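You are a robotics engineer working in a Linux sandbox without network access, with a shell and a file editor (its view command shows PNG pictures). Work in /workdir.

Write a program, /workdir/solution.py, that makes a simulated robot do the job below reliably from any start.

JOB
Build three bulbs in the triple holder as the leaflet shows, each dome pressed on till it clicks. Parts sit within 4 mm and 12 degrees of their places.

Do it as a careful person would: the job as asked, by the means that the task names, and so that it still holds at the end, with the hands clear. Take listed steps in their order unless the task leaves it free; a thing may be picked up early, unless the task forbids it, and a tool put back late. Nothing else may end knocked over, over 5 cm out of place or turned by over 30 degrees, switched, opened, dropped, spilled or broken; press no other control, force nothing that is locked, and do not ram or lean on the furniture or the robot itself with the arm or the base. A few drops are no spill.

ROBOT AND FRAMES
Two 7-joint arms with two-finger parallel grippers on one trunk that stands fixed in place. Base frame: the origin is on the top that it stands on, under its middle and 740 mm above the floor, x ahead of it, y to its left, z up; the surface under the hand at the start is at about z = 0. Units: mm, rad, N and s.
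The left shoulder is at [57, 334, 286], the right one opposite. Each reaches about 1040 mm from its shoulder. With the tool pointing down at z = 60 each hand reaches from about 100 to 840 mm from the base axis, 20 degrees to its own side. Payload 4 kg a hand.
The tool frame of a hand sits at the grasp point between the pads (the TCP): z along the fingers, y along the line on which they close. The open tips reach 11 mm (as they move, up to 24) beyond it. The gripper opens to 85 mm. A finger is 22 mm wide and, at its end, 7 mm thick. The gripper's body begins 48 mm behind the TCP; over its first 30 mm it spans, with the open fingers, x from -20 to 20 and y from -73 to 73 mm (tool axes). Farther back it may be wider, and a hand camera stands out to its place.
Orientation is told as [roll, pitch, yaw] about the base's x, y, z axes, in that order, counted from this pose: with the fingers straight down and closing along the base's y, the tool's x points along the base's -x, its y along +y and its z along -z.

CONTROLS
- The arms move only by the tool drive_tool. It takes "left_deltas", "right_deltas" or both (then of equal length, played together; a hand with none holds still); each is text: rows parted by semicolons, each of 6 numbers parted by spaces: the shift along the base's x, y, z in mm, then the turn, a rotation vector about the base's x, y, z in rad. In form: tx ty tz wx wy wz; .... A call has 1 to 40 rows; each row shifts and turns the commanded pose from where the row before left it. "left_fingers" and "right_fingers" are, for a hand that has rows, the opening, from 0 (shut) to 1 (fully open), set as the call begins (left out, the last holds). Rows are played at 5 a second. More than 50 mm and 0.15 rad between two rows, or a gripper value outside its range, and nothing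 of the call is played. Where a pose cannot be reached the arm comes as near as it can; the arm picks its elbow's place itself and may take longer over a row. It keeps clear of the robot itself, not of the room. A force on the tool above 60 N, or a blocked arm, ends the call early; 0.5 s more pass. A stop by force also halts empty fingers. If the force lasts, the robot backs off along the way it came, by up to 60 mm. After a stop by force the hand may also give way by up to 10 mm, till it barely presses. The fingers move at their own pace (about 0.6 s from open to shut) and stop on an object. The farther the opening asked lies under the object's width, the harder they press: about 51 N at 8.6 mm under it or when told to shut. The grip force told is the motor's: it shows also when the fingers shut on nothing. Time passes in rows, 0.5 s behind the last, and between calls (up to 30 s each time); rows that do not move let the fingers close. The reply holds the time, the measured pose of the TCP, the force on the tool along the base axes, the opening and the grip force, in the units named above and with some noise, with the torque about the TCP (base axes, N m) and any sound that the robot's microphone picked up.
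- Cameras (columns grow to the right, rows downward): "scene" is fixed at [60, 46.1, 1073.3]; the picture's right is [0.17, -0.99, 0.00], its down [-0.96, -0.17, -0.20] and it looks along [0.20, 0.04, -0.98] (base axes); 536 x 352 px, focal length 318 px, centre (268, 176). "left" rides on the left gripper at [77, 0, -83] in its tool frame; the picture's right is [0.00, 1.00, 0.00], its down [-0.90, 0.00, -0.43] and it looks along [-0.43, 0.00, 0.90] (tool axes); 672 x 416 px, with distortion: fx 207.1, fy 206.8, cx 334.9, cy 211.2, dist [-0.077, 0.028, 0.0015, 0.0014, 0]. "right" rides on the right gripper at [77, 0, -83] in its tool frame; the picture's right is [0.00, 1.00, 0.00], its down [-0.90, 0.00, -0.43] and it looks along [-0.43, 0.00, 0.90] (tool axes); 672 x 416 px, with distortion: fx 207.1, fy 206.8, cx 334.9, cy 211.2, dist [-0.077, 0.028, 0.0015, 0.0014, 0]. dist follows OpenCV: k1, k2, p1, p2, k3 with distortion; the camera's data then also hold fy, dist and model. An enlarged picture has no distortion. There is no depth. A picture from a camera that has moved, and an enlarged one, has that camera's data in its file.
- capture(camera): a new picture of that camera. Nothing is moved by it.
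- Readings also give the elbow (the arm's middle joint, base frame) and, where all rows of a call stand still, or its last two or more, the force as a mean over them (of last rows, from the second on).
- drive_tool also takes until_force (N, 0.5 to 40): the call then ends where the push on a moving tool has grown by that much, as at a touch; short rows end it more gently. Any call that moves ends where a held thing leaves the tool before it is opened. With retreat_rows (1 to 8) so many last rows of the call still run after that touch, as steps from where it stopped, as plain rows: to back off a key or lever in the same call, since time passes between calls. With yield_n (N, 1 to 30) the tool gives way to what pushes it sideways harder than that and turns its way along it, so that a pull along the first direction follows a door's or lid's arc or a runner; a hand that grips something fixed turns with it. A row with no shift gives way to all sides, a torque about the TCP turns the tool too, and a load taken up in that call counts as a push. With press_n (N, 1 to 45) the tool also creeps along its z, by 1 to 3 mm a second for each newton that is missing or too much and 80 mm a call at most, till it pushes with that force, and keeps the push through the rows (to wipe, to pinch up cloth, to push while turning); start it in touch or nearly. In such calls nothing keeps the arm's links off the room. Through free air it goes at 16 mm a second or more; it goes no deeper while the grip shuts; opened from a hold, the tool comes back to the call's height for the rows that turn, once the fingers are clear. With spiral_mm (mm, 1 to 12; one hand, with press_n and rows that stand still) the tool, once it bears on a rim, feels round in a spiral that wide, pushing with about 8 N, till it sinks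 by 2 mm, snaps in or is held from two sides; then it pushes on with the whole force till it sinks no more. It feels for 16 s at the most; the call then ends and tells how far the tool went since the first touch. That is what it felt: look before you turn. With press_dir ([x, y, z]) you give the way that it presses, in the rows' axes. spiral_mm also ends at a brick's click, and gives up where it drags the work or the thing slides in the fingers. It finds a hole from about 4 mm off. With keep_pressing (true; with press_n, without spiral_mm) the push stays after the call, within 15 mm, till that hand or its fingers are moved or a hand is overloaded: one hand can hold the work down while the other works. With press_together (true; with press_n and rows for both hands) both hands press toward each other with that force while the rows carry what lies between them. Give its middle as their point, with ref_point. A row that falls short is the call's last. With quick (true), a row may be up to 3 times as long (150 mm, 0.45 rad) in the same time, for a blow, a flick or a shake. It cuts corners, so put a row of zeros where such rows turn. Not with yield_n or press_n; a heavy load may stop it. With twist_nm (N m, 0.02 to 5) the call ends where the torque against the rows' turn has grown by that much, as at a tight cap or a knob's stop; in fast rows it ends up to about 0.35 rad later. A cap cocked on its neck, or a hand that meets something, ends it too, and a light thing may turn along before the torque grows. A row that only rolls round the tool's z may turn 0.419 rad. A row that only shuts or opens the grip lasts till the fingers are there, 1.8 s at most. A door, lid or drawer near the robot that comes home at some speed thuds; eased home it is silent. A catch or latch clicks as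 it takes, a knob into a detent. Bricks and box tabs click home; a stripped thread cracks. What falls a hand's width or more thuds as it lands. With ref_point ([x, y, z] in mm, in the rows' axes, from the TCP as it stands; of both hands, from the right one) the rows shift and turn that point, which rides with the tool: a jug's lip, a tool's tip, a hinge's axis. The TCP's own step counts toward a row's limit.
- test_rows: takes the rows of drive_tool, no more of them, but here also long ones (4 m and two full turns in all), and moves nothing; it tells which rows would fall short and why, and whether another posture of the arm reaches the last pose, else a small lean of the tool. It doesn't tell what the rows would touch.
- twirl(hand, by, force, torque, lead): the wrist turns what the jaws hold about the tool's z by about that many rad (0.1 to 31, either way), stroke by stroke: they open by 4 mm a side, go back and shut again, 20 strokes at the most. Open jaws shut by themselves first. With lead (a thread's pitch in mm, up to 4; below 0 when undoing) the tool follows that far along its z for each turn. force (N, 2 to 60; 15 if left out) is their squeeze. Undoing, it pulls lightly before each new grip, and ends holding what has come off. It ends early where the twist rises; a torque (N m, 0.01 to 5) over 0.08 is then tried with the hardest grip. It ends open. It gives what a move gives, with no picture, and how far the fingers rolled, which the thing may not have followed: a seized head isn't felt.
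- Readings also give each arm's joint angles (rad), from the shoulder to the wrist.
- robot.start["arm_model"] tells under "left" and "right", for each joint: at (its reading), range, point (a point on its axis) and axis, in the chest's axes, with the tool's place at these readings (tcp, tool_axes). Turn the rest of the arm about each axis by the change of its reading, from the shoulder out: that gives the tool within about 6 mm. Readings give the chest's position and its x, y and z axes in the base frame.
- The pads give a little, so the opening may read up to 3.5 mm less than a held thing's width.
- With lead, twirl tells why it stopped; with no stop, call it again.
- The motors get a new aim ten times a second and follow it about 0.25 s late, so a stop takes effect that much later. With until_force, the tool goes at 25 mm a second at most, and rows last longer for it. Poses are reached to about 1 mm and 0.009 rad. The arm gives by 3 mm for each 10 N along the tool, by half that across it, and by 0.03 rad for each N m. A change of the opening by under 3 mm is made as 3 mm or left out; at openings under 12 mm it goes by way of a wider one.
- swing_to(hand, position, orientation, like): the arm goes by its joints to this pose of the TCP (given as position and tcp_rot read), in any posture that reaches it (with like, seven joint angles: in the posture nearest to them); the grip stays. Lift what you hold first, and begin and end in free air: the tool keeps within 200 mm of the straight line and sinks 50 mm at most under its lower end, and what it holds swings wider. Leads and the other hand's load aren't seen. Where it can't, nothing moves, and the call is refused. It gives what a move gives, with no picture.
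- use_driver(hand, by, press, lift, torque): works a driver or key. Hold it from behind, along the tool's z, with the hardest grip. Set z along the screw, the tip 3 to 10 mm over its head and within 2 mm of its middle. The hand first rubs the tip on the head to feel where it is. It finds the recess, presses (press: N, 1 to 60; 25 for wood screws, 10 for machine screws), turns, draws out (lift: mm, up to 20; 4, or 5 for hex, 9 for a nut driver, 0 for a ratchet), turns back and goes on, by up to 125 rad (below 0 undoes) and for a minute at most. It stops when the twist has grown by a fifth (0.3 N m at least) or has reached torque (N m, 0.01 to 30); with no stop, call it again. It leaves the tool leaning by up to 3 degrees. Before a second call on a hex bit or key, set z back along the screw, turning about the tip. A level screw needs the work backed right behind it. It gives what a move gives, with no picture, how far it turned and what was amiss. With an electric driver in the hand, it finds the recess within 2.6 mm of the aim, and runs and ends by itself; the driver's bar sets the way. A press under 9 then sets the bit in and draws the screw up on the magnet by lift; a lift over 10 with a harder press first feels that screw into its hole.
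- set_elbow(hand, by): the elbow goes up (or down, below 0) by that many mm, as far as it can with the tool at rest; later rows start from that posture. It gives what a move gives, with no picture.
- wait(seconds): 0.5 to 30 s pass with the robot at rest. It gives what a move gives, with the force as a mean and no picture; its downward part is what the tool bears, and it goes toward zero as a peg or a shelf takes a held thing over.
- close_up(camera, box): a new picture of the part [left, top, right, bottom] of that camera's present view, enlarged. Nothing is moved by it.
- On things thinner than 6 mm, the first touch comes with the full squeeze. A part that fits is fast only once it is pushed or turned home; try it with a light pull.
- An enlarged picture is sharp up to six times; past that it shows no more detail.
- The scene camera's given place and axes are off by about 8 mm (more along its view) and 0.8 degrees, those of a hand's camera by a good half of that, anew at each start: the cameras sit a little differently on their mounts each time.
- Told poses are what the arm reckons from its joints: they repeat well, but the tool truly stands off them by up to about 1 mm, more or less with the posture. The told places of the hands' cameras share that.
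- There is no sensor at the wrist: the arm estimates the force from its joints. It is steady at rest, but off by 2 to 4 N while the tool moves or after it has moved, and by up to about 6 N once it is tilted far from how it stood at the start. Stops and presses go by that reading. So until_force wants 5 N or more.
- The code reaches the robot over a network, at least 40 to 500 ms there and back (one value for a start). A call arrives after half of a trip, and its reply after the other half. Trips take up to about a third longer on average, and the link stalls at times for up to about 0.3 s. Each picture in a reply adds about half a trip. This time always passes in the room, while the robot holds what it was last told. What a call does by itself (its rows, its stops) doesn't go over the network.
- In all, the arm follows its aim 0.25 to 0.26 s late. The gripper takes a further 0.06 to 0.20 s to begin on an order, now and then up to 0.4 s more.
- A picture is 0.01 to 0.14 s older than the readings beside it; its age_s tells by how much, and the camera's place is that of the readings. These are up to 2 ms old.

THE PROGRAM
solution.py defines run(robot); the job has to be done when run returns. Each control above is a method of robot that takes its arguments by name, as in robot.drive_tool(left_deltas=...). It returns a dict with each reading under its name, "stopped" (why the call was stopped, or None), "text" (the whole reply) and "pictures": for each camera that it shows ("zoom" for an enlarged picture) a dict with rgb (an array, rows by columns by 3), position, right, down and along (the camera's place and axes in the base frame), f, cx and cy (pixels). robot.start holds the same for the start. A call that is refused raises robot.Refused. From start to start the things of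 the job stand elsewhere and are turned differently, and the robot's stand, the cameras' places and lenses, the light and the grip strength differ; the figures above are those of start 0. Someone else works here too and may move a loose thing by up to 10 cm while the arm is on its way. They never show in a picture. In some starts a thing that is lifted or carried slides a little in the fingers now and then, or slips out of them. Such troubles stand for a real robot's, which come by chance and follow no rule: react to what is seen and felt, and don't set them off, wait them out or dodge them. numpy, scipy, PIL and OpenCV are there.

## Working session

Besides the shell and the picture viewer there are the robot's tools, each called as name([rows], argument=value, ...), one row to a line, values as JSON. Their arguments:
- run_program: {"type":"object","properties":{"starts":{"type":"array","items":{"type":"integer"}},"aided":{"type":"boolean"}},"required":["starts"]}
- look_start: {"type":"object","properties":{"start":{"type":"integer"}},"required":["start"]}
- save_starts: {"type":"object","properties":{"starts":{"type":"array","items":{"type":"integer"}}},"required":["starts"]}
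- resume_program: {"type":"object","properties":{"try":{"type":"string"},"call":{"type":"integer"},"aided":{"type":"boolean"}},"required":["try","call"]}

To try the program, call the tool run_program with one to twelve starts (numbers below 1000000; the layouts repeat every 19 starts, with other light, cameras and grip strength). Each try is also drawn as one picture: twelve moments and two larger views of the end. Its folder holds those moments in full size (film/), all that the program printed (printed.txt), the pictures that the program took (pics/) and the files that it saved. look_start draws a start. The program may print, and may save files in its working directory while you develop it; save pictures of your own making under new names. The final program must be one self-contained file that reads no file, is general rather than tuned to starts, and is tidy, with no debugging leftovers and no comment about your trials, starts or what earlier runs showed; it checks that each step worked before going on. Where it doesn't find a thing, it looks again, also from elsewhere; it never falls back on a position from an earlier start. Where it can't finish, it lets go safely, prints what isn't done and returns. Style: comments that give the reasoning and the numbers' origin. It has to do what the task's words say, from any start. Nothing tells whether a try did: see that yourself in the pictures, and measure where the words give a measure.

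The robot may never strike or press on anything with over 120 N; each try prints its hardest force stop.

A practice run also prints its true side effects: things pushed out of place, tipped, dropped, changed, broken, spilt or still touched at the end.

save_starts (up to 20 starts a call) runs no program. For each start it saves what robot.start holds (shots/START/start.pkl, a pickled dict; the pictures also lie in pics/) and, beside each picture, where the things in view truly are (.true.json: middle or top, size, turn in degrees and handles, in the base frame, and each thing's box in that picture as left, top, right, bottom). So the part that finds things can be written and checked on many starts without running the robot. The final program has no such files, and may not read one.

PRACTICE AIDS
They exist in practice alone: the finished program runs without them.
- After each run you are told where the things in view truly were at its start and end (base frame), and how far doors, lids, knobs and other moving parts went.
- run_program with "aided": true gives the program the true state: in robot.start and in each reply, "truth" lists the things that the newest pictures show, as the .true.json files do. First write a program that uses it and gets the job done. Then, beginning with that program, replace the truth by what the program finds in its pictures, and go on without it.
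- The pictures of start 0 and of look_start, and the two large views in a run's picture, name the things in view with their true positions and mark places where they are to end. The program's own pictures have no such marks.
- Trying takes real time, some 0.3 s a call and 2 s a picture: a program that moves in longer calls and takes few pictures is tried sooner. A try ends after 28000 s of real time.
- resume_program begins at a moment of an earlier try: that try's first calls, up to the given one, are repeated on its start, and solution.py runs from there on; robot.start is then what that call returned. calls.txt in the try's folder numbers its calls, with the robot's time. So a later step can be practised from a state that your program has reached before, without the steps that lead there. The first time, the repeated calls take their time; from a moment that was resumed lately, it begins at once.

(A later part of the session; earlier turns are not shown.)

```bash
cd /workdir && sed -n 330,640p src/f_job.py
```

```text
            if arm.go(hover, then=[(hover, first, False), (first, last, False)]):
                if arm.feel(shift(z=-min(10, part.middle[2])) @ first, 6, step=2.5):
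                    arm.drive(arm.leg(first, last, 12), press_n=5)
                    part.pose, part.trust = shift(*0.5 * (last - first)[:3, 3]) @ part.pose, 0.0
                return

    def take(self, part, pick):
        """With the hand just over a part: look once more, go down, shut and lift."""
        arm, kind = pick.arm, part.kind
        view = arm.close_up(part.points)
        pose, share = refine(view, kind, part.pose, view.fingers)
        if not part.upright or share < 0.4 or apart(pose[:3, 3], part.pose[:3, 3]) > 4:
            # The look from above was the better one; where it keeps finding the part, it is believed.
            pose = part.pose
            if part.tries < 4 and not is_there(view, part):
                raise Trouble(f"a {kind.name} has moved")
        heading = pick.heading + turn_between(part.pose, pose)[2]
        part.pose = pose
        grasp, _ = part.grasp(heading, pick.held.lean)
        for _ in range(2):
            if arm.feel(grasp, 12, step=5):
                raise Trouble(f"the fingers met something beside a {kind.name}")
            if np.linalg.norm(arm.pose[:3, 3] - grasp[:3, 3]) < 1.5:
                break
        arm.set_gap(kind.grip)
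        # The pads give by up to 3.5 mm.
        if not kind.width - 4.5 < arm.gap < pick.width + 2:
            arm.set_gap(pick.width + SPARE)
            raise Trouble(f"the fingers did not get a {kind.name}")
        self.room.parts.remove(part)
        arm.held, arm.held.tries, arm.held.gap = pick.held, part.tries, arm.gap
        # The pads have pushed it to their middle, wherever the hand stood along their line.
        aside = apply(np.linalg.inv(grasp), arm.pose[:3, 3])[1]
        arm.held.pose = shift(y=aside) @ np.linalg.inv(arm.pose) @ part.pose
        arm.move(shift(z=25) @ arm.pose, step=10)

    def set_down(self, arm):
        """Put the held part on a free spot, if possible on one from where it can go on."""
        held, spots = arm.held, self.spots()

        def landed(pose, upright):
            part = Part(held.kind, pose @ held.pose)
            if upright and not part.upright:
                part.pose = shift(*part.middle[:2])
            part.tries, part.trust = held.tries, 0.5
            return part

        def leads_on(part):
            return any(self.deliveries(part, self.open_sockets(part.kind)) if part.upright
                       else self.removals(part, upright=True))

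        for choosy, upright in ((True, True), (True, False), (False, True), (False, False)):
            for pose in itertools.islice(self.landings(arm, held, arm.gap, spots, upright), 18):
                part, hover = landed(pose, upright), shift(z=12) @ pose
                if choosy and not leads_on(part):
                    continue
                if arm.go(hover, then=[(hover, pose, False)]):
                    arm.feel(shift(z=-4) @ pose, 6, step=1.5)
                    arm.let_go(arm.gap + SPARE)
                    self.room.parts.insert(0, part)
                    arm.back_off(HOVER)
                    return
        raise Trouble(f"no place to set a {held.kind.name} down")

    def shed(self, arm):
        """Lay down a part that has slipped, on the spot if there is room, unless it has fallen already."""
        kind = arm.held.kind
        arm.drive([arm.pose] * 4)
        if arm.gap < kind.grip + 1.5:
            arm.held = None
            return
        here, gap = arm.pose, min(arm.gap + SPARE, FULL_GAP)
        height = apply(here, hand_points(arm.gap))[:, 2].min() - 2
        below = np.r_[apply(here, [0, 0, tip_reach(arm.gap)])[:2], 0]
        for spot in [below] + sorted(self.spots(), key=lambda spot: apart(spot, below)):
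            low = shift(*spot - below - [0, 0, height]) @ here
            # No part can hang more than 75 mm under the fingertips.
            hover = shift(z=min(height, 75) if spot is below else 75) @ low
            if self.room.room_around(spot) > 30 and arm.room_at(low, gap) > NEAR and arm.go(hover):
                arm.feel(low, 6)
                arm.let_go(gap)
                self.room.parts.insert(0, Part(kind, shift(*spot)))
                return
        raise Trouble(f"no place to lay a {kind.name} down")

    def find_seat(self, view, arm, socket, hidden):
        """Where a socket's axis is: by the socket itself, or by the rim of the housing in it."""
        pose = self.socket_pose(socket, arm)
        if self.filled[socket]:
            edges, base = [HOUSING.edge], shift(z=HOUSING.home)
        else:
            edges, base = holder_edges()[1][1], shift()
        x, share = fit([view], edges, lambda x: (shift(*x) @ pose @ base, None), [0, 0], [2, 2],
                       (3, 1.5, 0.8), lambda _: hidden)
        if share < 0.4:
            raise Trouble("the seat does not show")
        return shift(*x) @ pose

    def insert(self, arm, socket):
        """Carry the held part to a socket, measure both, lower it into its seat and let go."""
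        held, kind = arm.held, arm.held.kind
        for seat, above, beside in self.seatings(arm, held, socket):
            legs = arm.route_to(beside, then=[(beside, above, False), (above, seat, False)])
            if legs is not None:
                break
        else:
            raise Trouble("no way to the socket")
        self.due = socket
        self.link.sounds.clear()
        arm.follow(legs)
        rim = self.room.socket_solids()[socket].top
        around = apply(self.socket_pose(socket), ring(32, rim - 10))
        # What the picture leaves least sure is how far along the tool's x the part sits.
        for dither in (0, 0, 1, -1):
            yaw = bearing((seat @ held.pose)[:2, 0])
            view = arm.close_up(np.vstack([around, apply(arm.pose, held.points)]))
            pose, share = measure_held(view, held)
            if share < 0.3:
                raise Trouble(f"the {kind.name} does not show in the hand")
            held.pose = pose
            axis = self.find_seat(view, arm, socket, view.robot | view.cover([apply(view.tool, held.points)], 3))
            seat = shift(*axis[:2, 3], kind.seat) @ turn(z=yaw) @ np.linalg.inv(held.pose) @ shift(x=dither)
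            above = shift(z=above[2, 3] - seat[2, 3]) @ seat
            arm.move(above)
            if self.lower(arm, seat, rim):
                break
            arm.move(shift(z=above[2, 3] - arm.pose[2, 3]) @ arm.pose, step=10)
            arm.move(beside)
        else:
            raise Trouble(f"the {kind.name} does not go in")
        # Between a housing's walls the fingers have room to open only a little.
        arm.let_go(kind.width + {DRIVER: 4, PLATE: 8}.get(kind, SPARE))
        self.room.built[socket] = kind.top
        arm.move(shift(z=HOVER) @ arm.pose, step=8)

    def lower(self, arm, seat, rim):
        """Lower the held part from over the rim; tell whether it came down as far as it should."""
        kind = arm.held.kind
        arm.sink(shift(z=rim + 2.5 - kind.seat) @ seat)
        if kind is DRIVER:
            # Even if it has slid up, the fingertips go no more than 2 mm into the housing's bore.
            deepest = HOUSING.home + BORE[0, 2] - 2 + tip_reach(arm.gap)
            seat = shift(z=max(deepest - seat[2, 3], 0)) @ seat
            return not arm.feel(seat, 10) or arm.pose[2, 3] < seat[2, 3] + 3
        # A socket's chamfer pushes a housing sideways, with 7 N for each mm that it is off.
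        arm.feel(shift(z=-6) @ seat, 18 if kind is HOUSING else 7, step=2)
        return arm.pose[2, 3] < seat[2, 3] + {HOUSING: 4, PLATE: 1.7, DOME: 4}[kind]

    def come_down(self, arm, socket, poses, gap):
        """Bring the empty hand gently down over a socket, toward the handiest of these poses."""
        arm.set_gap(gap)
        for pose in sorted(poses, key=lambda pose: abs(arm.coordinates(pose)[1] - arm.coordinates(arm.pose)[1])):
            hover = shift(z=HOVER) @ pose
            if arm.room_at(pose, gap, without=socket) > NEAR and arm.go(hover, then=[(hover, pose, False)]):
                arm.sink(shift(z=20) @ pose)
                arm.feel(pose, 7, step=2.5)
                return
        raise Trouble("no way to the socket")

    def touch(self, arm, socket, height, short=0.0):
        """Set the shut fingers lightly on what stands in a socket, about this high and `short` of
        its middle as seen from the arm's base; tell how high it is."""
        top = apply(self.socket_pose(socket, arm), [0, 0, height + tip_reach(0) - 4.5])
        top -= apply(turn(z=bearing(top - arm.shoulder)), [short, 0, 0])
        self.come_down(arm, socket, [tool_pose(top, heading_of(arm.pose) + step)
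                                     for step in np.arange(12) * 30 * DEG], 0)
        return arm.pose[2, 3] - tip_reach(0)

    def settle(self, arm, socket, kind):
        """Help a part that may sit askew into its place; tell whether it then feels as high as it
        should. Pinched from two sides in turn, a plate or a dome comes to the bulb's axis."""
        part = Part(kind, self.socket_pose(socket, arm) @ shift(z=kind.home + 3))
        for steps in (np.arange(0, 360, 30), np.array([90, -90])) if kind in (PLATE, DOME) else ():
            poses = [part.grasp(heading_of(arm.pose) + step)[0] for step in steps * DEG]
            self.come_down(arm, socket, poses, kind.width + SPARE)
            arm.set_gap(kind.grip)
            arm.set_gap(kind.width + SPARE)
            arm.back_off(HOVER)
        height = kind.home + kind.body[:, 2].max()
        # A housing is open in the middle, so it is touched on its lip.
        felt = self.touch(arm, socket, height, 23 if kind is HOUSING else 0)
        arm.back_off(HOVER)
        # With one edge on the housing's lip, a part stands at least 2 mm too high; with nothing
        # there, the fingers end 4.5 mm lower.
        return -3 < felt - height < 1.4

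    def press(self, arm, socket):
        """Press a dome on its crown, harder each time, till it clicks."""
        def clicked():
            return any("snap" in sound for sound in self.link.sounds)

        # Under load the arm gives away from its base, by up to 5 mm, so it starts a little short.
        self.touch(arm, socket, DOME.top, short=1.5)
        for force in (20, 30, 38, 45, 45):
            if not clicked():
                arm.drive([arm.pose] * 7, press_n=force)
        arm.back_off(25)
        if not clicked():
            raise Trouble("a dome did not click")

    def finish(self, socket):
        """See whether the part that was due in a socket has arrived, and count it."""
        kind, before = KINDS[self.filled[socket]], KINDS[self.filled[socket] - 1]
        top = apply(self.socket_pose(socket), [0, 0, HOUSING.top])
        arm = self.face(top, 255, self.ready_arms(), socket)
        view, axis = arm.close_up(top + ring(36, 0)), self.socket_pose(socket, arm)
        self.room.built[socket] = kind.top
        if is_home(view, kind, axis):
            arrived = True
        elif is_empty(view, axis):
            arrived, self.filled[socket], self.room.built[socket] = False, 0, 0.0
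        elif kind in (PLATE, DOME) and is_home(view, before, axis):
            # If it were there at all, it would hide the part before it.
            arrived, self.room.built[socket] = False, before.top
        else:
            arrived = self.settle(arm, socket, kind)
        if arrived and kind is DOME:
            self.press(arm, socket)
        self.due = None
        if not arrived:
            raise Trouble(f"a {kind.name} is not in its place")
        self.filled[socket] += 1

    # -- the whole --

    def free_hand(self, arm):
        """Lift a hand clear of whatever it was doing, and put down what it holds."""
        if arm.held and not arm.held.gap:
            self.shed(arm)
        if arm.pose[2, 3] < 150:
            arm.back_off(HOVER)
        arm.straighten()
        if arm.held:
            self.set_down(arm)

    def recover(self):
        """After a trouble: free the hands, and look at where the trouble was."""
        place = np.r_[self.ready_arms()[0].pose[:2, 3], 0]
        for arm in self.arms:
            self.free_hand(arm)
        self.room.note_parts([self.face(place, 300, self.ready_arms()).capture()])

    def deliver(self, kind):
        """Bring a part to its socket, or else to a spot from where it can be brought there."""
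        part, socket = self.next_pair(kind)
        part.tries += 1
        if part.tries > TRIES:
            raise Trouble(f"a {kind.name} can't be brought to its socket")
        arm, socket = self.fetch(self.inspect(part), socket)
        if socket is None:
            self.set_down(arm)
        else:
            self.insert(arm, socket)

    def build(self):
        """Fill the sockets step by step: no kind of part is begun before the last is in all three."""
        troubles, troubled = Counter(), False
        while min(self.filled) < len(KINDS):
            kind = KINDS[min(self.filled)]
            try:
                if troubled:
                    troubled = False
                    self.recover()
                if self.due is None:
                    self.deliver(kind)
                else:
                    self.finish(self.due)
            except SETBACKS as trouble:
                troubles[kind], troubled = troubles[kind] + 1, True
                if troubles[kind] > TRIES:
                    raise
                print(f"Trying again: {trouble}.")

    def clear_away(self):
        """Leave the hands empty, high up and off to the sides."""
        for arm in self.ready_arms():
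            try:
                self.free_hand(arm)
                arm.park()
            except SETBACKS as trouble:
                print(f"The {arm.side} hand could not be cleared away: {trouble}.")
            if arm.held:
                # With no free spot to be had, the part is set on whatever lies under it.
                arm.feel(shift(z=-apply(arm.pose, arm.load)[:, 2].min() - 4) @ arm.pose, 6)
                arm.let_go(arm.gap + SPARE)
                arm.back_off(HOVER)

    def remainder(self):
        return ", ".join(f"{self.wanted(kind)} of the {kind.name}s" for kind in KINDS if self.wanted(kind))


def run(robot):
    job = Job(robot)
    try:
        job.get_ready()
        job.survey()
        job.build()
        print("All three bulbs are built.")
    except SETBACKS as trouble:
        print(f"Stopped: {trouble}. Not fitted: {job.remainder()}.")
    try:
        job.clear_away()
    except Trouble as trouble:
        print(f"The hands are not clear: {trouble}.")
```

```bash
cd /workdir && cat src/c_parts.py
```

```text
# ---------------------------------------------------------------------------------------------
# The parts
# ---------------------------------------------------------------------------------------------

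# Shapes as measured on the parts, each from the middle of its foot when upright. A housing's
# pins and its pocket's long side lie along its x, and so does a driver's long side.
HOUSING_CAP = lathe((11, 0), (11, 20))
HOUSING_NECK = lathe((12.2, 20), (17, 36))
HOUSING_CUP = lathe((17, 36), (27.1, 57.5), (27.1, 64))
HOUSING_LIP = lathe((23.5, 64), (23.3, 70.3))
HOUSING_RIM = lathe((27.15, 58.8), (27.15, 64), (23.2, 70.3))
HOUSING_SHELL = np.vstack([ring(11.5, 20), HOUSING_RIM])
HOUSING_BODY = np.vstack([HOUSING_CAP, HOUSING_CUP, ring(22, 47), ring(23.3, 70.3)])
HOUSING_SIDES = [Edge(HOUSING_CAP, behind=[HOUSING_NECK, HOUSING_CUP]),
                 Edge(HOUSING_NECK, behind=[HOUSING_CAP, HOUSING_CUP]),
                 Edge(HOUSING_CUP, "white", behind=[HOUSING_NECK, HOUSING_LIP]),
                 Edge(HOUSING_LIP, "white", behind=[HOUSING_CUP])]
BORE = ring(18.5, 66)
POCKET = [Edge(block(8.75, 5.77, 39.5), within=BORE), Edge(block(12.3, 9.6, 44.6), within=BORE)]
DRIVER_BLOCK = block(7, 5.08, 25.3, 36.8)  # two yellow cheeks
DRIVER_CORE = block(7.3, 3, 28.2, 38)
DRIVER_WAIST = block(4.5, 5, 9, 26)
DRIVER_FOOT = block(6.3, 4.9, 0.8, 8)
PLATE_DISC = lathe((21, 0), (21, 2))
PLATE_FACE = ring(20.9, 2.6)  # the disc's upper edge is sharper than its lower one
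PLATE_POST = lathe((6.1, 2.6), (6.1, 16), (5.3, 16.6))
PLATE_TIP = ring(4.45, 16.7)
DOME_SHELL = lathe((27, 0), *((27 * np.cos(a), 9.5 + 23 * np.sin(a)) for a in np.arange(0, 90, 9) * DEG))


@dataclass(eq=False)
class Kind:
    name: str
    body: np.ndarray
    edge: Edge       # the outline by which it is found
    belly: float     # the height of that outline's middle
    rests: tuple     # the turns in which it can lie on the top, upright first
    rights: tuple    # tilts in degrees from which it falls back upright
    marks: list      # the outlines that show while it is held
    pinch: float     # the height at which the pads take it
    bite: float      # how far the fingertips go on below that
    width: float     # between the pads
    grip: float      # the opening to ask for
    keyed: bool      # whether its turn matters in the holder
    home: float      # the height of its foot when it rests in the bulb
    seat: float      # the same when it is let go
    top: float       # the height of the bulb with this part in


HOUSING = Kind("housing", HOUSING_BODY, Edge(HOUSING_SHELL, "white"), belly=58,
               rests=(turn(), turn(y=74 * DEG), turn(y=np.pi)), rights=(0,),
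               marks=[Edge(HOUSING_RIM), Edge(BORE, within=ring(22, 70.3)),
                      Edge(HOUSING_CAP, behind=[HOUSING_SHELL])],
               pinch=61, bite=13.5, width=54, grip=0, keyed=True, home=24, seat=24, top=94.5)
# A driver is held by its very end: fingers that go deep into a housing wedge in it. It is let
# go with its foot 3.5 mm inside the pocket and 8.5 mm inside the funnel, and drops home.
DRIVER = Kind("driver", block(8, 5, 0, 13, 26, 38), Edge(DRIVER_BLOCK, "cheeks"), belly=32,
              rests=(turn(), turn(x=np.pi / 2), turn(y=np.pi / 2)), rights=(0,),
              marks=[Edge(DRIVER_CORE), Edge(DRIVER_BLOCK, "cheeks", behind=[DRIVER_CORE]),
                     Edge(DRIVER_FOOT, "red", behind=[DRIVER_WAIST, DRIVER_BLOCK])],
              pinch=33, bite=3.75, width=10, grip=0, keyed=True, home=50, seat=60, top=94.5)
PLATE = Kind("diode plate", np.vstack([PLATE_DISC, PLATE_POST]),
             Edge(PLATE_FACE, "white", behind=[lathe((5, 3), (5, 15))]), belly=2,
             rests=(turn(), turn(y=137 * DEG), turn(y=np.pi)), rights=(0, 30, 55),
             marks=[Edge(PLATE_FACE, behind=[PLATE_POST]), Edge(PLATE_POST), Edge(PLATE_TIP)],
             pinch=14, bite=9.75, width=12, grip=0, keyed=False, home=90, seat=90, top=106)
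# A dome is thin: it gets about two thirds of the full grip.
DOME = Kind("dome", DOME_SHELL, Edge(DOME_SHELL, "white"), belly=11,
            rests=(turn(), turn(y=np.pi)), rights=(0, 30, 50), marks=[Edge(DOME_SHELL)],
            pinch=10, bite=7, width=54, grip=48.5, keyed=False, home=88.5, seat=90, top=121)
KINDS = (HOUSING, DRIVER, PLATE, DOME)


class Part:
    """A loose part, where it was last seen."""

    def __init__(self, kind, pose, score=1.0):
        self.kind, self.pose = kind, pose
        self.score = score      # how well it matched the picture
        self.trust = 0.0        # the same, weighed by how good the view was
        self.oriented = kind is not HOUSING  # a housing's turn shows only from above
        self.tries = 0          # how often the hand has set out for it
        self.lean = 0.0         # of the hand that took it
        self.gap = None         # between the pads, for as long as they hold it firmly

    @property
    def middle(self):
        return apply(self.pose, [0, 0, self.kind.belly])

    @property
    def points(self):
        return apply(self.pose, self.kind.body)

    @property
    def upright(self):
        return self.pose[2, 2] > 0.97

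    @property
    def lying(self):
        """Neither upright nor on its head."""
        return abs(self.pose[2, 2]) < 0.97

    def solid(self):
        top = self.points[:, 2].max()
        if not self.lying:
            radius = np.hypot(self.kind.body[:, 0], self.kind.body[:, 1]).max()
            return Solid(*self.pose[:2, 3], 0, 0, 0, radius, top)
        (x, y), (length, width), angle = cv2.minAreaRect(self.points[:, :2].astype(np.float32))
        return Solid(x, y, angle * DEG, length / 2, width / 2, 0, top)

    def gone_from(self, view):
        """Whether a picture shows the bare top where the part should be, or shows its place so
        well that it would be found there anew."""
        steepness = view.steepness(self.middle)
        if steepness > 0.95 and view.scale(self.middle) > 2 and view.shows(view.pixels(self.points)).all():
            return True
        uv = view.pixels(self.middle + np.vstack([ring(2, 0, 4), ring(6, 0, 6)]))
        return steepness > 0.5 and view.shows(uv).all() and sample(view.green, uv).min() > 0.7

    def headings(self):
        """The hand's headings to try; the first meets the part squarely."""
        along = self.pose[:2, 2] if self.lying else self.pose[:2, 0]
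        steps = np.arange(0, 360, 15) * DEG
        if self.kind is HOUSING and self.lying:
            # Taken more askew than this, its cone would squirt out of the fingers.
            steps = steps[np.abs(np.sin(steps)) < 0.6]
        return bearing(along) + steps

    def askew(self, heading):
        """From 0 to 1, how far the pads would be from lying flat on the part's sides."""
        angle = heading - self.headings()[0]
        if self.kind is HOUSING and self.upright:
            # Its wall has twelve facets. Taken by their corners, it may roll by half a facet.
            return abs(np.cos(6 * angle)) * self.oriented
        return abs(np.sin(2 * angle)) if self.kind is DRIVER or not self.upright else 0

    def grasp(self, heading, lean=0.0):
        """The tool's pose for taking the part, and the part's width between the pads there."""
        kind, points = self.kind, self.points
        # An overturned plate has to be taken by its rim; a standing one by its post, over the disc.
        point = self.middle if kind is PLATE and not self.upright else apply(self.pose, [0, 0, kind.pinch])
        floor = points[:, 2].min() + (4 if kind is PLATE and self.upright else 1.5)
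        # The more a finger leans, the nearer to its lower corner it has to take a low thing.
        corner = 11 * np.clip(lean / (45 * DEG), -1, 1)
        # A lying housing is round where the pads end, so they reach further down its sides.
        bite = 18 if kind is HOUSING and self.lying else kind.bite
        point[2] = max(point[2] - bite, floor + (11 - abs(corner)) * abs(np.sin(lean)))
        x, y, z = apply(turn(z=-heading), points - point).T
        between = y[(np.abs(x) < 12) & (z > 0)]
        width = np.ptp(between)
        return (tool_pose(point, heading, lean) @ shift(corner, width / 2 - between.max(), -tip_reach(width)),
                width)

    def level(self):
        """For a part posed in the tool frame, the hand's lean that sets it upright."""
        return np.arctan2(self.pose[0, 2], -self.pose[2, 2])


def refine(view, kind, pose, hidden, reaches=(4, 2, 1)):
    """The pose of a part on the top, fitted in place and yaw, and the share of its outline found."""
    middle = shift(*apply(pose, [0, 0, kind.belly]))

    def place(x):
        return shift(x[0], x[1]) @ middle @ turn(z=x[2]) @ np.linalg.inv(middle) @ pose, None

    round_about = kind is not DRIVER and abs(pose[2, 2]) > 0.99
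    edges = HOUSING_SIDES if kind is HOUSING and not round_about else [kind.edge]
    x, share = fit([view], edges, place, [0, 0, 0], [6, 6, 1e-6 if round_about else 0.3],
                   reaches, lambda _: hidden)
    return place(x)[0], share


def is_there(view, part):
    """Whether a picture, from whatever side and in whatever shadow, has edges just where a part's are."""
    edges = HOUSING_SIDES if part.kind is HOUSING else [part.kind.edge]
    _, share = fit([view], [edge._replace(field=None) for edge in edges], lambda x: (shift(*x) @ part.pose, None),
                   [0, 0], [0.7, 0.7], (1.5, 1), lambda _: view.fingers)
    return share > 0.4


def turn_to_pocket(view, pose):
    """An upright housing's pose, turned as its pocket shows, or None where that is not clear."""
    offsets = np.linspace(-1.5, 1.5, 13) * view.scale(pose[:3, 3] + [0, 0, 42])
    shade = np.log(view.light + 5)

    def strength(yaw):
        def project(points):
            return view.pixels(apply(pose @ turn(z=yaw), points))

        total = 0.0
        for edge in POCKET:
            points, normals = trace(edge, project, 48)
            across = sample(shade, project(points)[:, None] + offsets[:, None] * normals[:, None])
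            # A sharp step counts, a shadow's slow one does not: hence the second difference.
            bends = np.abs(across[:, 4:] - 2 * across[:, 2:-2] + across[:, :-4])
            total += np.minimum(bends[:, 2:-2].max(1), 0.15).sum()
        return total

    yaws = np.arange(0, 180, 3) * DEG
    strengths = np.array([strength(yaw) for yaw in yaws])
    best = yaws[strengths.argmax()]
    if strengths.max() < 1.15 * strengths[np.abs(wrap(yaws - best, np.pi)) > 30 * DEG].max():
        return None
    x, _ = fit([view], POCKET, lambda x: (shift(x[0], x[1]) @ pose @ turn(z=x[2]), None),
               [0, 0, best], [0.5, 0.5, 0.05], (0.8, 0.6))
    return pose @ turn(z=x[2])


def measure_held(view, held):
    """A held part's pose in the tool frame, and the share of its outline found. Between the
    pads it can only slide, and tilt about the line on which they close."""
    pinch = shift(*apply(held.pose, [0, 0, held.kind.pinch]))

    def moved(x):
        return shift(*x[:3]) @ pinch @ turn(y=x[3]) @ np.linalg.inv(pinch) @ held.pose

    # A dome is thin, and the grip makes it oval.
    squeeze = np.diag([1, view.arm.gap / DOME.width if held.kind is DOME else 1, 1, 1])

    def best_fit(spread, tilts):
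        return max((fit([view], held.kind.marks, lambda x: (view.tool @ squeeze @ moved(x), None),
                        [across, 0, 0, tilt], spread, (3, 2, 1, 0.6), lambda _: view.fingers)
                    for across, tilt in itertools.product((0, -4, 4, -8, 8), tilts)),
                   key=lambda result: result[1] - 0.015 * np.abs(result[0] * [1, 1, 1, 30]).sum())

    # One picture tells depth and tilt poorly. They are better known from when the part was taken,
    # unless a change in them explains clearly more of the outline.
    x, share = best_fit([3, 1, 0.1, 0.002], [0])
    slid, slid_share = best_fit([3, 1, 3, 0.03], [0, -0.2, 0.2])
    return (moved(slid), slid_share) if slid_share > share + 0.08 else (moved(x), share)


def is_home(view, kind, axis):
    """Whether a picture from above shows a part in its place in the socket with this axis."""
    home = axis @ shift(z=kind.home)
    edges = kind.marks if kind is PLATE else [kind.edge]
    x, share = fit([view], edges, lambda x: (home @ shift(*x[:3]) @ turn(z=x[3]), None),
                   [0, 0, 0, 0], [1, 1, 2, 0.05], (2, 1, 0.6))
    if kind is PLATE and diodes(view, home) < 0.5:
        return False
    return share > 0.6 and np.hypot(x[0], x[1]) < 2.5 and abs(x[2]) < 2.5


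def is_empty(view, axis):
    """Whether a picture from above shows no white rim over the socket with this axis."""
    return sample(view.white, view.pixels(apply(axis, ring(24, HOUSING.top - 4)))).mean() < 0.25


def diodes(view, pose):
    """From 0 to 1, how clearly a plate's ring of yellow diodes shows."""
    uv = view.pixels(apply(pose, ring(15.5, 2, 48)))
    return ramp(np.percentile(sample(view.yellow + view.wood, uv), 80), 0.02, 0.2)


def inner_match(view, kind, pose):
    """From 0 to 1, how well what lies inside an outline suits that part lying that way."""
    def look(field, points):
        return sample(field, view.pixels(apply(pose, points)))

    if kind is DRIVER:
        # The red foot shows unless the yellow block is in front of it.
        foot = view.pixels(apply(pose, DRIVER_FOOT * [0.6, 0.6, 1]))
        open_ = depth_inside(view.pixels(apply(pose, DRIVER_BLOCK)), foot) < -1
        return 0.5 + 0.5 * ramp(sample(view.red, foot[open_]).mean(), 0.05, 0.4) if open_.mean() > 0.6 else 0.85
    bright = np.percentile(look(view.light, kind.edge.points * [0.8, 0.8, 1]), 80)
    if kind is PLATE:
        leds = diodes(view, pose)
        if pose[2, 2] < 0:
            return 0.85 * (1 - leds) * ramp(look(view.light, ring(8, 0)).min() / bright, 0.4, 0.7)
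        # Glare can wash out both the diodes and the dark post; then its size has to tell.
        return max(leds, ramp(look(view.light, lathe((5, 10), (5, 15))).min() / bright, 0.75, 0.5), 0.5)
    if kind is DOME:
        # A dome is plain, unless the edge of a shadow runs across it.
        plain = ramp(np.percentile(look(view.light, lathe((4, 16), (12, 16))), 10) / bright, 0.45, 0.7)
        return max(plain, 0.45) * (1.0 if pose[2, 2] > 0 else 0.85)
    if pose[2, 2] < 0:
        return 0.85 * ramp(np.percentile(look(view.white * view.light, ring(8, 0)), 30) / bright, 0.8, 0.5)
    return ramp(np.percentile(look(view.light, lathe((6, 68), (14, 68))), 20) / bright, 0.85, 0.65)


def matches(view, room, seed, kind, rest, hidden, least):
    """Parts of a kind, resting in one way, that a pixel may be the middle of. A first guess that
    scores under `least` is not followed up."""
    round_about = kind is not DRIVER and abs(rest[2, 2]) > 0.99
    # A lying housing is roughly a triangle: the seed marks the middle of that, any of the corners
    # could be the cap, and only the finer outlines of its sides tell which.
    triangle = kind is HOUSING and not round_about
    middle, slack = apply(rest, [0, 0, 47 if triangle else kind.belly]), 3 if triangle else 1.1
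    height = middle[2] - apply(rest, kind.body)[:, 2].min()
    height += room.ground(view.hit(seed, height + HOLDER[2]))
    steps = np.arange(-3, 4) * view.scale(view.hit(seed, height)) * (0.8 if kind is DRIVER else 2.0)
    shifts = np.stack(np.meshgrid(steps, steps), -1).reshape(-1, 2)

    def guess(yaw):
        turned = turn(z=yaw) @ shift(*-middle) @ rest
        scores = contrast(view, kind.edge, shift(*view.hit(seed, height)) @ turned, shifts, hidden, slack)
        pose = shift(*view.hit(seed + shifts[scores.argmax()], height)) @ turned
        return scores.max() * (inner_match(view, kind, pose) if kind is DRIVER else 1), pose

    yaws = np.arange(0, 360, 360 if round_about else 15) * DEG
    for sector in np.split(yaws, 4 if triangle else 1):
        score, pose = max(map(guess, sector), key=lambda result: result[0])
        if score >= least:
            pose, share = refine(view, kind, pose, hidden, (3, 2, 1.5))
            score = contrast(view, kind.edge, pose, np.zeros((1, 2)), hidden, slack)[0]
            yield Part(kind, pose, score * (share if triangle else inner_match(view, kind, pose)))


def identify(view, room, seed, kinds, hidden):
    """The part, of these kinds and however it lies, that best explains the picture at a pixel."""
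    # From afar a driver is a speck, and of the other parts only a lying housing looks different.
    coarse = view.scale(view.hit(seed, 20)) < 1.2
    if coarse and kinds == (DRIVER,):
        speck = Part(DRIVER, shift(*view.hit(seed, DRIVER.belly) - [0, 0, DRIVER.belly]), 0.6)
        return None if room.ground(view.hit(seed, HOLDER[2])) else speck
    found = []
    for kind in kinds:
        for rest in kind.rests[:2 if kind is HOUSING else 1] if coarse else kind.rests:
            least = max([0.12] + [0.4 * part.score for part in found])
            found += matches(view, room, seed, kind, rest, hidden, least)
    return max(found, key=lambda part: part.score, default=None)


def seeds(view, room, hidden):
    """Pixels that may be the middle of a part, with the kinds that it could be."""
    white = ((view.white > 0.5) & ~hidden).astype(np.uint8)
    # A post, a bore and the diodes are holes in the white.
    contours, _ = cv2.findContours(white, cv2.RETR_EXTERNAL, cv2.CHAIN_APPROX_SIMPLE)
    cv2.drawContours(white, contours, -1, 1, -1)
    radius = cv2.distanceTransform(white, cv2.DIST_L2, 5)
    taken = np.zeros_like(white)
    for _ in range(40):
        v, u = np.unravel_index(radius.argmax(), radius.shape)
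        size = float(radius[v, u])
        if size < 2.5:
            break
        cv2.circle(radius, (int(u), int(v)), int(1.4 * size) + 1, 0, -1)
        if 8 < size / view.scale(view.hit((u, v), 20)) < 45:
            cv2.circle(taken, (int(u), int(v)), int(1.3 * size) + 1, 1, -1)
            yield np.array([u, v], float), (HOUSING, PLATE, DOME)
    # A faint yellow will do on the green, but not on wood; yellow within white is a plate's diodes.
    wooden = view.cover([solid_points(board) for board in room.boards], grow=3)
    yellow = (view.cheeks > np.where(wooden, 0.85, 0.25)) & ~hidden & (taken & white == 0)
    _, _, stats, middles = cv2.connectedComponentsWithStats(yellow.astype(np.uint8))
    for area, middle in zip(stats[1:, cv2.CC_STAT_AREA], middles[1:]):
        if area > 3 and 30 < area / view.scale(view.hit(middle, 30)) ** 2 < 900:
            yield middle, (DRIVER,)


def scan(view, room):
    """All the loose parts that a picture shows."""
    hidden = view.robot | view.cover(room.fixture_pieces(), grow=2)
    found = []
    for seed, kinds in seeds(view, room, hidden):
        place = view.hit(seed, 20)
        if view.steepness(place) < 0.55 or room.inset(place) < 0:
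            continue
        part = identify(view, room, seed, kinds, hidden)
        if part is None or part.score < 0.35 or room.inset(part.middle) < 20:
            continue
        # A part that is half hidden is easily taken for another.
        if view.shows(view.pixels(apply(part.pose, part.kind.edge.points)), hidden).mean() > 0.7:
            part.trust = part.score * view.steepness(part.middle) ** 2 * np.sqrt(view.scale(part.middle))
            found.append(part)
    return found
```

```bash
cd /workdir && cat src/a_geom.py src/b_view.py
```

```text
"""Build three LED bulbs in the triple holder, in the leaflet's order.

The hand cameras map the bench and are calibrated on the holder. Then the three housings,
the three drivers, the three diode plates and the three domes go in, one by one: look at the
part, take it, measure it in the hand together with its seat, lower it till it touches, let
go and look at the result. Each dome is pressed on its crown till the click is heard.

Units are mm, rad and N. A pose is a 4 x 4 matrix in the base frame unless stated otherwise.
"""
import itertools
from collections import Counter, namedtuple
from dataclasses import dataclass
from functools import cached_property

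import cv2
import numpy as np
from scipy.ndimage import gaussian_filter1d, map_coordinates
from scipy.spatial.transform import Rotation

DEG = np.pi / 180


class Trouble(Exception):
    """A step did not go as planned; the job looks again and tries anew."""


# A picture that shows nothing of a thing can make a fit fail outright, which calls for the same.
SETBACKS = (Trouble, ValueError, IndexError, cv2.error)


# ---------------------------------------------------------------------------------------------
# Geometry
# ---------------------------------------------------------------------------------------------

def shift(x=0.0, y=0.0, z=0.0):
    pose = np.eye(4)
    pose[:3, 3] = x, y, z
    return pose


def turn(x=0.0, y=0.0, z=0.0):
    """The pose that turns by a rotation vector."""
    pose = np.eye(4)
    pose[:3, :3] = cv2.Rodrigues(np.array([x, y, z], float))[0]
    return pose


def turn_between(start, end):
    """The rotation vector, in base axes, that takes one pose's axes to the other's."""
    return Rotation.from_matrix(end[:3, :3] @ start[:3, :3].T).as_rotvec()


def apply(pose, points):
    return np.asarray(points, float) @ pose[:3, :3].T + pose[:3, 3]


def wrap(angle, period=2 * np.pi):
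    return (angle + period / 2) % period - period / 2


def bearing(vector):
    return np.arctan2(vector[1], vector[0])


def apart(a, b):
    """The distance between two points as seen from above."""
    return np.hypot(a[0] - b[0], a[1] - b[1])


def ring(radius, z, count=32):
    angles = np.arange(count) * 2 * np.pi / count
    return np.c_[radius * np.cos(angles), radius * np.sin(angles), np.full(count, float(z))]


def lathe(*profile):
    """The points of a round body, from (radius, z) pairs."""
    return np.vstack([ring(radius, z) for radius, z in profile])


def frame(x0, x1, y0, y1, z):
    """The corners of a level rectangle and the middles of its sides."""
    x, y = (x0 + x1) / 2, (y0 + y1) / 2
    return np.c_[[x0, x, x1, x1, x1, x, x0, x0], [y0, y0, y0, y, y1, y1, y1, y], np.full(8, z)]


def block(half_x, half_y, *heights):
    return np.vstack([frame(-half_x, half_x, -half_y, half_y, float(z)) for z in heights])


def loft(first, last, count):
    """Loops of points, evenly spaced from one loop to another."""
    return np.vstack([first + (last - first) * t for t in np.linspace(0, 1, count)])


# ---------------------------------------------------------------------------------------------
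# The hand
# ---------------------------------------------------------------------------------------------

FULL_GAP = 85.0
CAMERA = np.array([77.0, 0.0, -83.0])   # in the tool frame
DOWN = np.diag([1.0, -1.0, -1.0, 1.0])  # fingers down, camera toward the base's x


def tool_pose(point, heading, lean=0.0):
    """The tool at a point, its camera toward `heading`, its body leaning from the camera."""
    return shift(*point) @ turn(z=heading) @ turn(y=-lean) @ DOWN


def tip_reach(gap):
    """How far the fingertips stand beyond the TCP: they swing on links of 57 mm."""
    return np.sqrt(57.15 ** 2 - (gap / 2 - 5.35) ** 2) - 32.4


def finger_pieces(gap):
    """The fingers and the palm as convex pieces, in the tool frame."""
    tip, pad = tip_reach(gap), gap / 2
    # A finger is 22 x 7 at its end, 14 thick from 7 behind it, and 38 long; its links then
    # spread out to the knuckles.
    end, back, root = (frame(-11, 11, pad, pad + thick, tip - behind)
                       for thick, behind in ((7, 0), (14, 7), (15, 38)))
    finger = np.vstack([end, loft(back, root, 4)])
    links = loft(frame(-14, 14, pad, pad + 26, tip - 40), frame(-20, 20, 10, 76, -75), 4)
    links = np.vstack([links, frame(-20, 20, 10, 76, -105)])
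    palm = loft(frame(-25, 25, -35, 35, -48), frame(-38, 38, -38, 38, -110), 4)
    return [finger, links, finger * [1, -1, 1], links * [1, -1, 1], palm]


def hand_points(gap):
    """Points all over the hand, its camera and the wrist, in the tool frame."""
    wrist = loft(ring(47, -115, 12), ring(47, -355, 12), 9)
    camera = loft(frame(55, 104, -24, 24, -62), frame(40, 104, -24, 24, -125), 4)
    housing = loft(frame(30, 80, -48, 48, -150), frame(30, 80, -48, 48, -195), 2)
    return np.vstack(finger_pieces(gap) + [wrist, camera, housing])


# ---------------------------------------------------------------------------------------------
# Pictures
# ---------------------------------------------------------------------------------------------

TABLE_HUE = np.array([0.36, -0.11])  # log(G/R) and log(R/B) of the green top in neutral light


def hues(rgb):
    """log(G/R) and log(R/B): unlike brightness they stay put in the hand's shadow."""
    logs = np.log(rgb + 5)
    return np.stack([logs[..., 1] - logs[..., 0], logs[..., 0] - logs[..., 2]], -1)


def colour_cast(picture):
    """A camera's colour cast, from how it shows the green top."""
    rgb = cv2.GaussianBlur(picture["rgb"].astype(np.float32), (0, 0), 1)
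    hue = hues(rgb)
    green = (hue[..., 0] > 0.22) & (rgb[..., 1] > 50)
    return np.median(hue[green], 0) - TABLE_HUE if green.sum() > 2000 else np.zeros(2)


def ramp(value, low, high):
    return np.clip((value - low) / (high - low), 0, 1)


def sample(field, uv):
    return map_coordinates(field, [uv[..., 1], uv[..., 0]], order=1, mode="nearest")


class View:
    """A picture of a hand camera, with its colours sorted and the robot masked out."""

    def __init__(self, picture, arm):
        self.picture, self.arm, self.tool = picture, arm, arm.pose
        self.rgb = picture["rgb"].astype(np.float32)
        smooth = cv2.GaussianBlur(self.rgb, (0, 0), 0.7)
        hue = hues(smooth) - arm.cast
        green, warm = hue[..., 0], hue[..., 1]
        self.light = smooth.mean(-1)
        # Each ramp lies midway between two materials, as (green, warm): white (0, 0.05),
        # top (0.36, -0.11), wood (-0.25, 0.6), yellow (-0.15, 1.4), red (-1.0, 1.2).
        self.green = ramp(green, 0.10, 0.26) * ramp(self.light, 12, 24)
        self.wood = ramp(warm, 0.25, 0.45) * ramp(-green, 0.05, 0.15)
        self.white = (ramp(green, 0.28, 0.08) * ramp(warm, 0.5, 0.2) * ramp(-green, 0.25, 0.1)
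                      * ramp(self.light, 25, 55))
        # Wood in deep shadow is as warm as yellow is, so the darker a pixel, the more it must show.
        self.yellow = ramp(green + warm - 9 / (self.light + 1), 0.3, 0.65) * ramp(green, 0.3, 0.15)
        self.red = ramp(-green, 0.2, 0.6)
        # Bright for wood, dark for the top and the sockets, and linear, so edges stay in place.
        self.ruddy = (self.rgb[..., 0] - 0.6 * self.rgb[..., 1]) / 40
        self.fingers = self.cover([apply(self.tool, piece) for piece in finger_pieces(arm.gap)], grow=2)
        self.robot = self.fingers | self.cover(arm.link.robot_pieces(arm), grow=2)

    @cached_property
    def cheeks(self):
        """The yellow, filled in over the grey core that parts a driver's two cheeks."""
        middle = self.hit(np.array(self.light.shape[::-1]) / 2, 30)
        width = max(int(9 * self.scale(middle)) | 1, 3)
        joined = cv2.morphologyEx((self.yellow > 0.3).astype(np.uint8), cv2.MORPH_CLOSE, np.ones((width, width)))
        filled = np.zeros(joined.shape, np.float32)
        for contour in cv2.findContours(joined, cv2.RETR_EXTERNAL, cv2.CHAIN_APPROX_SIMPLE)[0]:
            left, top, across, down = cv2.boundingRect(contour)
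            if max(across, down) < 4 * width:
                peak = self.yellow[top:top + down, left:left + across].max()
                cv2.fillConvexPoly(filled, cv2.convexHull(contour), float(peak))
        return filled

    def camera(self, fix=None):
        """The camera's place and axes; `fix` is its shift and turn on the mount."""
        fix = self.arm.fix if fix is None else fix
        axes = np.array([self.picture[name] for name in ("right", "down", "along")])
        return self.picture["position"] + fix[:3] @ axes, turn(*fix[3:6])[:3, :3] @ axes

    def depth(self, points):
        place, axes = self.camera()
        return (np.asarray(points, float) - place) @ axes[2]

    def scale(self, point):
        """Pixels to the millimetre at a point."""
        return self.picture["f"] / max(self.depth(point), 20)

    def pixels(self, points, fix=None):
        picture = self.picture
        place, axes = self.camera(fix)
        local = (np.asarray(points, float) - place) @ axes.T
        # Points beside or behind the lens are kept far outside the picture, on their side.
        depth = np.maximum(local[..., 2], np.hypot(local[..., 0], local[..., 1]) / 3 + 1e-6)
        x, y = local[..., 0] / depth, local[..., 1] / depth
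        if "dist" in picture:
            k1, k2, p1, p2, _ = picture["dist"]
            r2 = x * x + y * y
            gain = 1 + k1 * r2 + k2 * r2 * r2
            x, y = (x * gain + 2 * p1 * x * y + p2 * (r2 + 2 * x * x),
                    y * gain + 2 * p2 * x * y + p1 * (r2 + 2 * y * y))
        # The centre is counted from the picture's corner, array indices from a pixel's middle.
        return np.stack([picture["f"] * x + picture["cx"] - 0.5,
                         picture.get("fy", picture["f"]) * y + picture["cy"] - 0.5], -1)

    def hit(self, uv, z):
        """Where the ray through a pixel meets the level z."""
        picture = self.picture
        lens = np.array([[picture["f"], 0, picture["cx"] - 0.5],
                         [0, picture.get("fy", picture["f"]), picture["cy"] - 0.5], [0, 0, 1]])
        flat = cv2.undistortPoints(np.array([[uv]], float), lens,
                                   np.asarray(picture.get("dist", np.zeros(5)), float))[0, 0]
        place, axes = self.camera()
        ray = np.r_[flat, 1] @ axes
        return place + ray * (z - place[2]) / min(ray[2], -1e-3)

    def steepness(self, points):
        """The cosine of the angle between the sight line to a point and the vertical."""
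        sight = self.camera()[0] - np.asarray(points, float)
        return sight[..., 2] / np.linalg.norm(sight, axis=-1)

    def cover(self, pieces, grow=0):
        """The mask of the pixels that these convex pieces take up."""
        mask = np.zeros(self.light.shape, np.uint8)
        for piece in pieces:
            front = piece[self.depth(piece) > 5]
            if len(front) > 2:
                cv2.fillConvexPoly(mask, cv2.convexHull(self.pixels(front).round().astype(np.int32)), 1)
        return cv2.dilate(mask, np.ones((2 * grow + 1,) * 2, np.uint8)) > 0

    def shows(self, uv, hidden=None):
        """Which of these pixels lie in the picture and are not masked."""
        height, width = self.light.shape
        u, v = uv[..., 0].round().astype(int), uv[..., 1].round().astype(int)
        within = (u > 1) & (u < width - 2) & (v > 1) & (v < height - 2)
        hidden = self.robot if hidden is None else hidden
        return within & ~hidden[v.clip(0, height - 1), u.clip(0, width - 1)]
```

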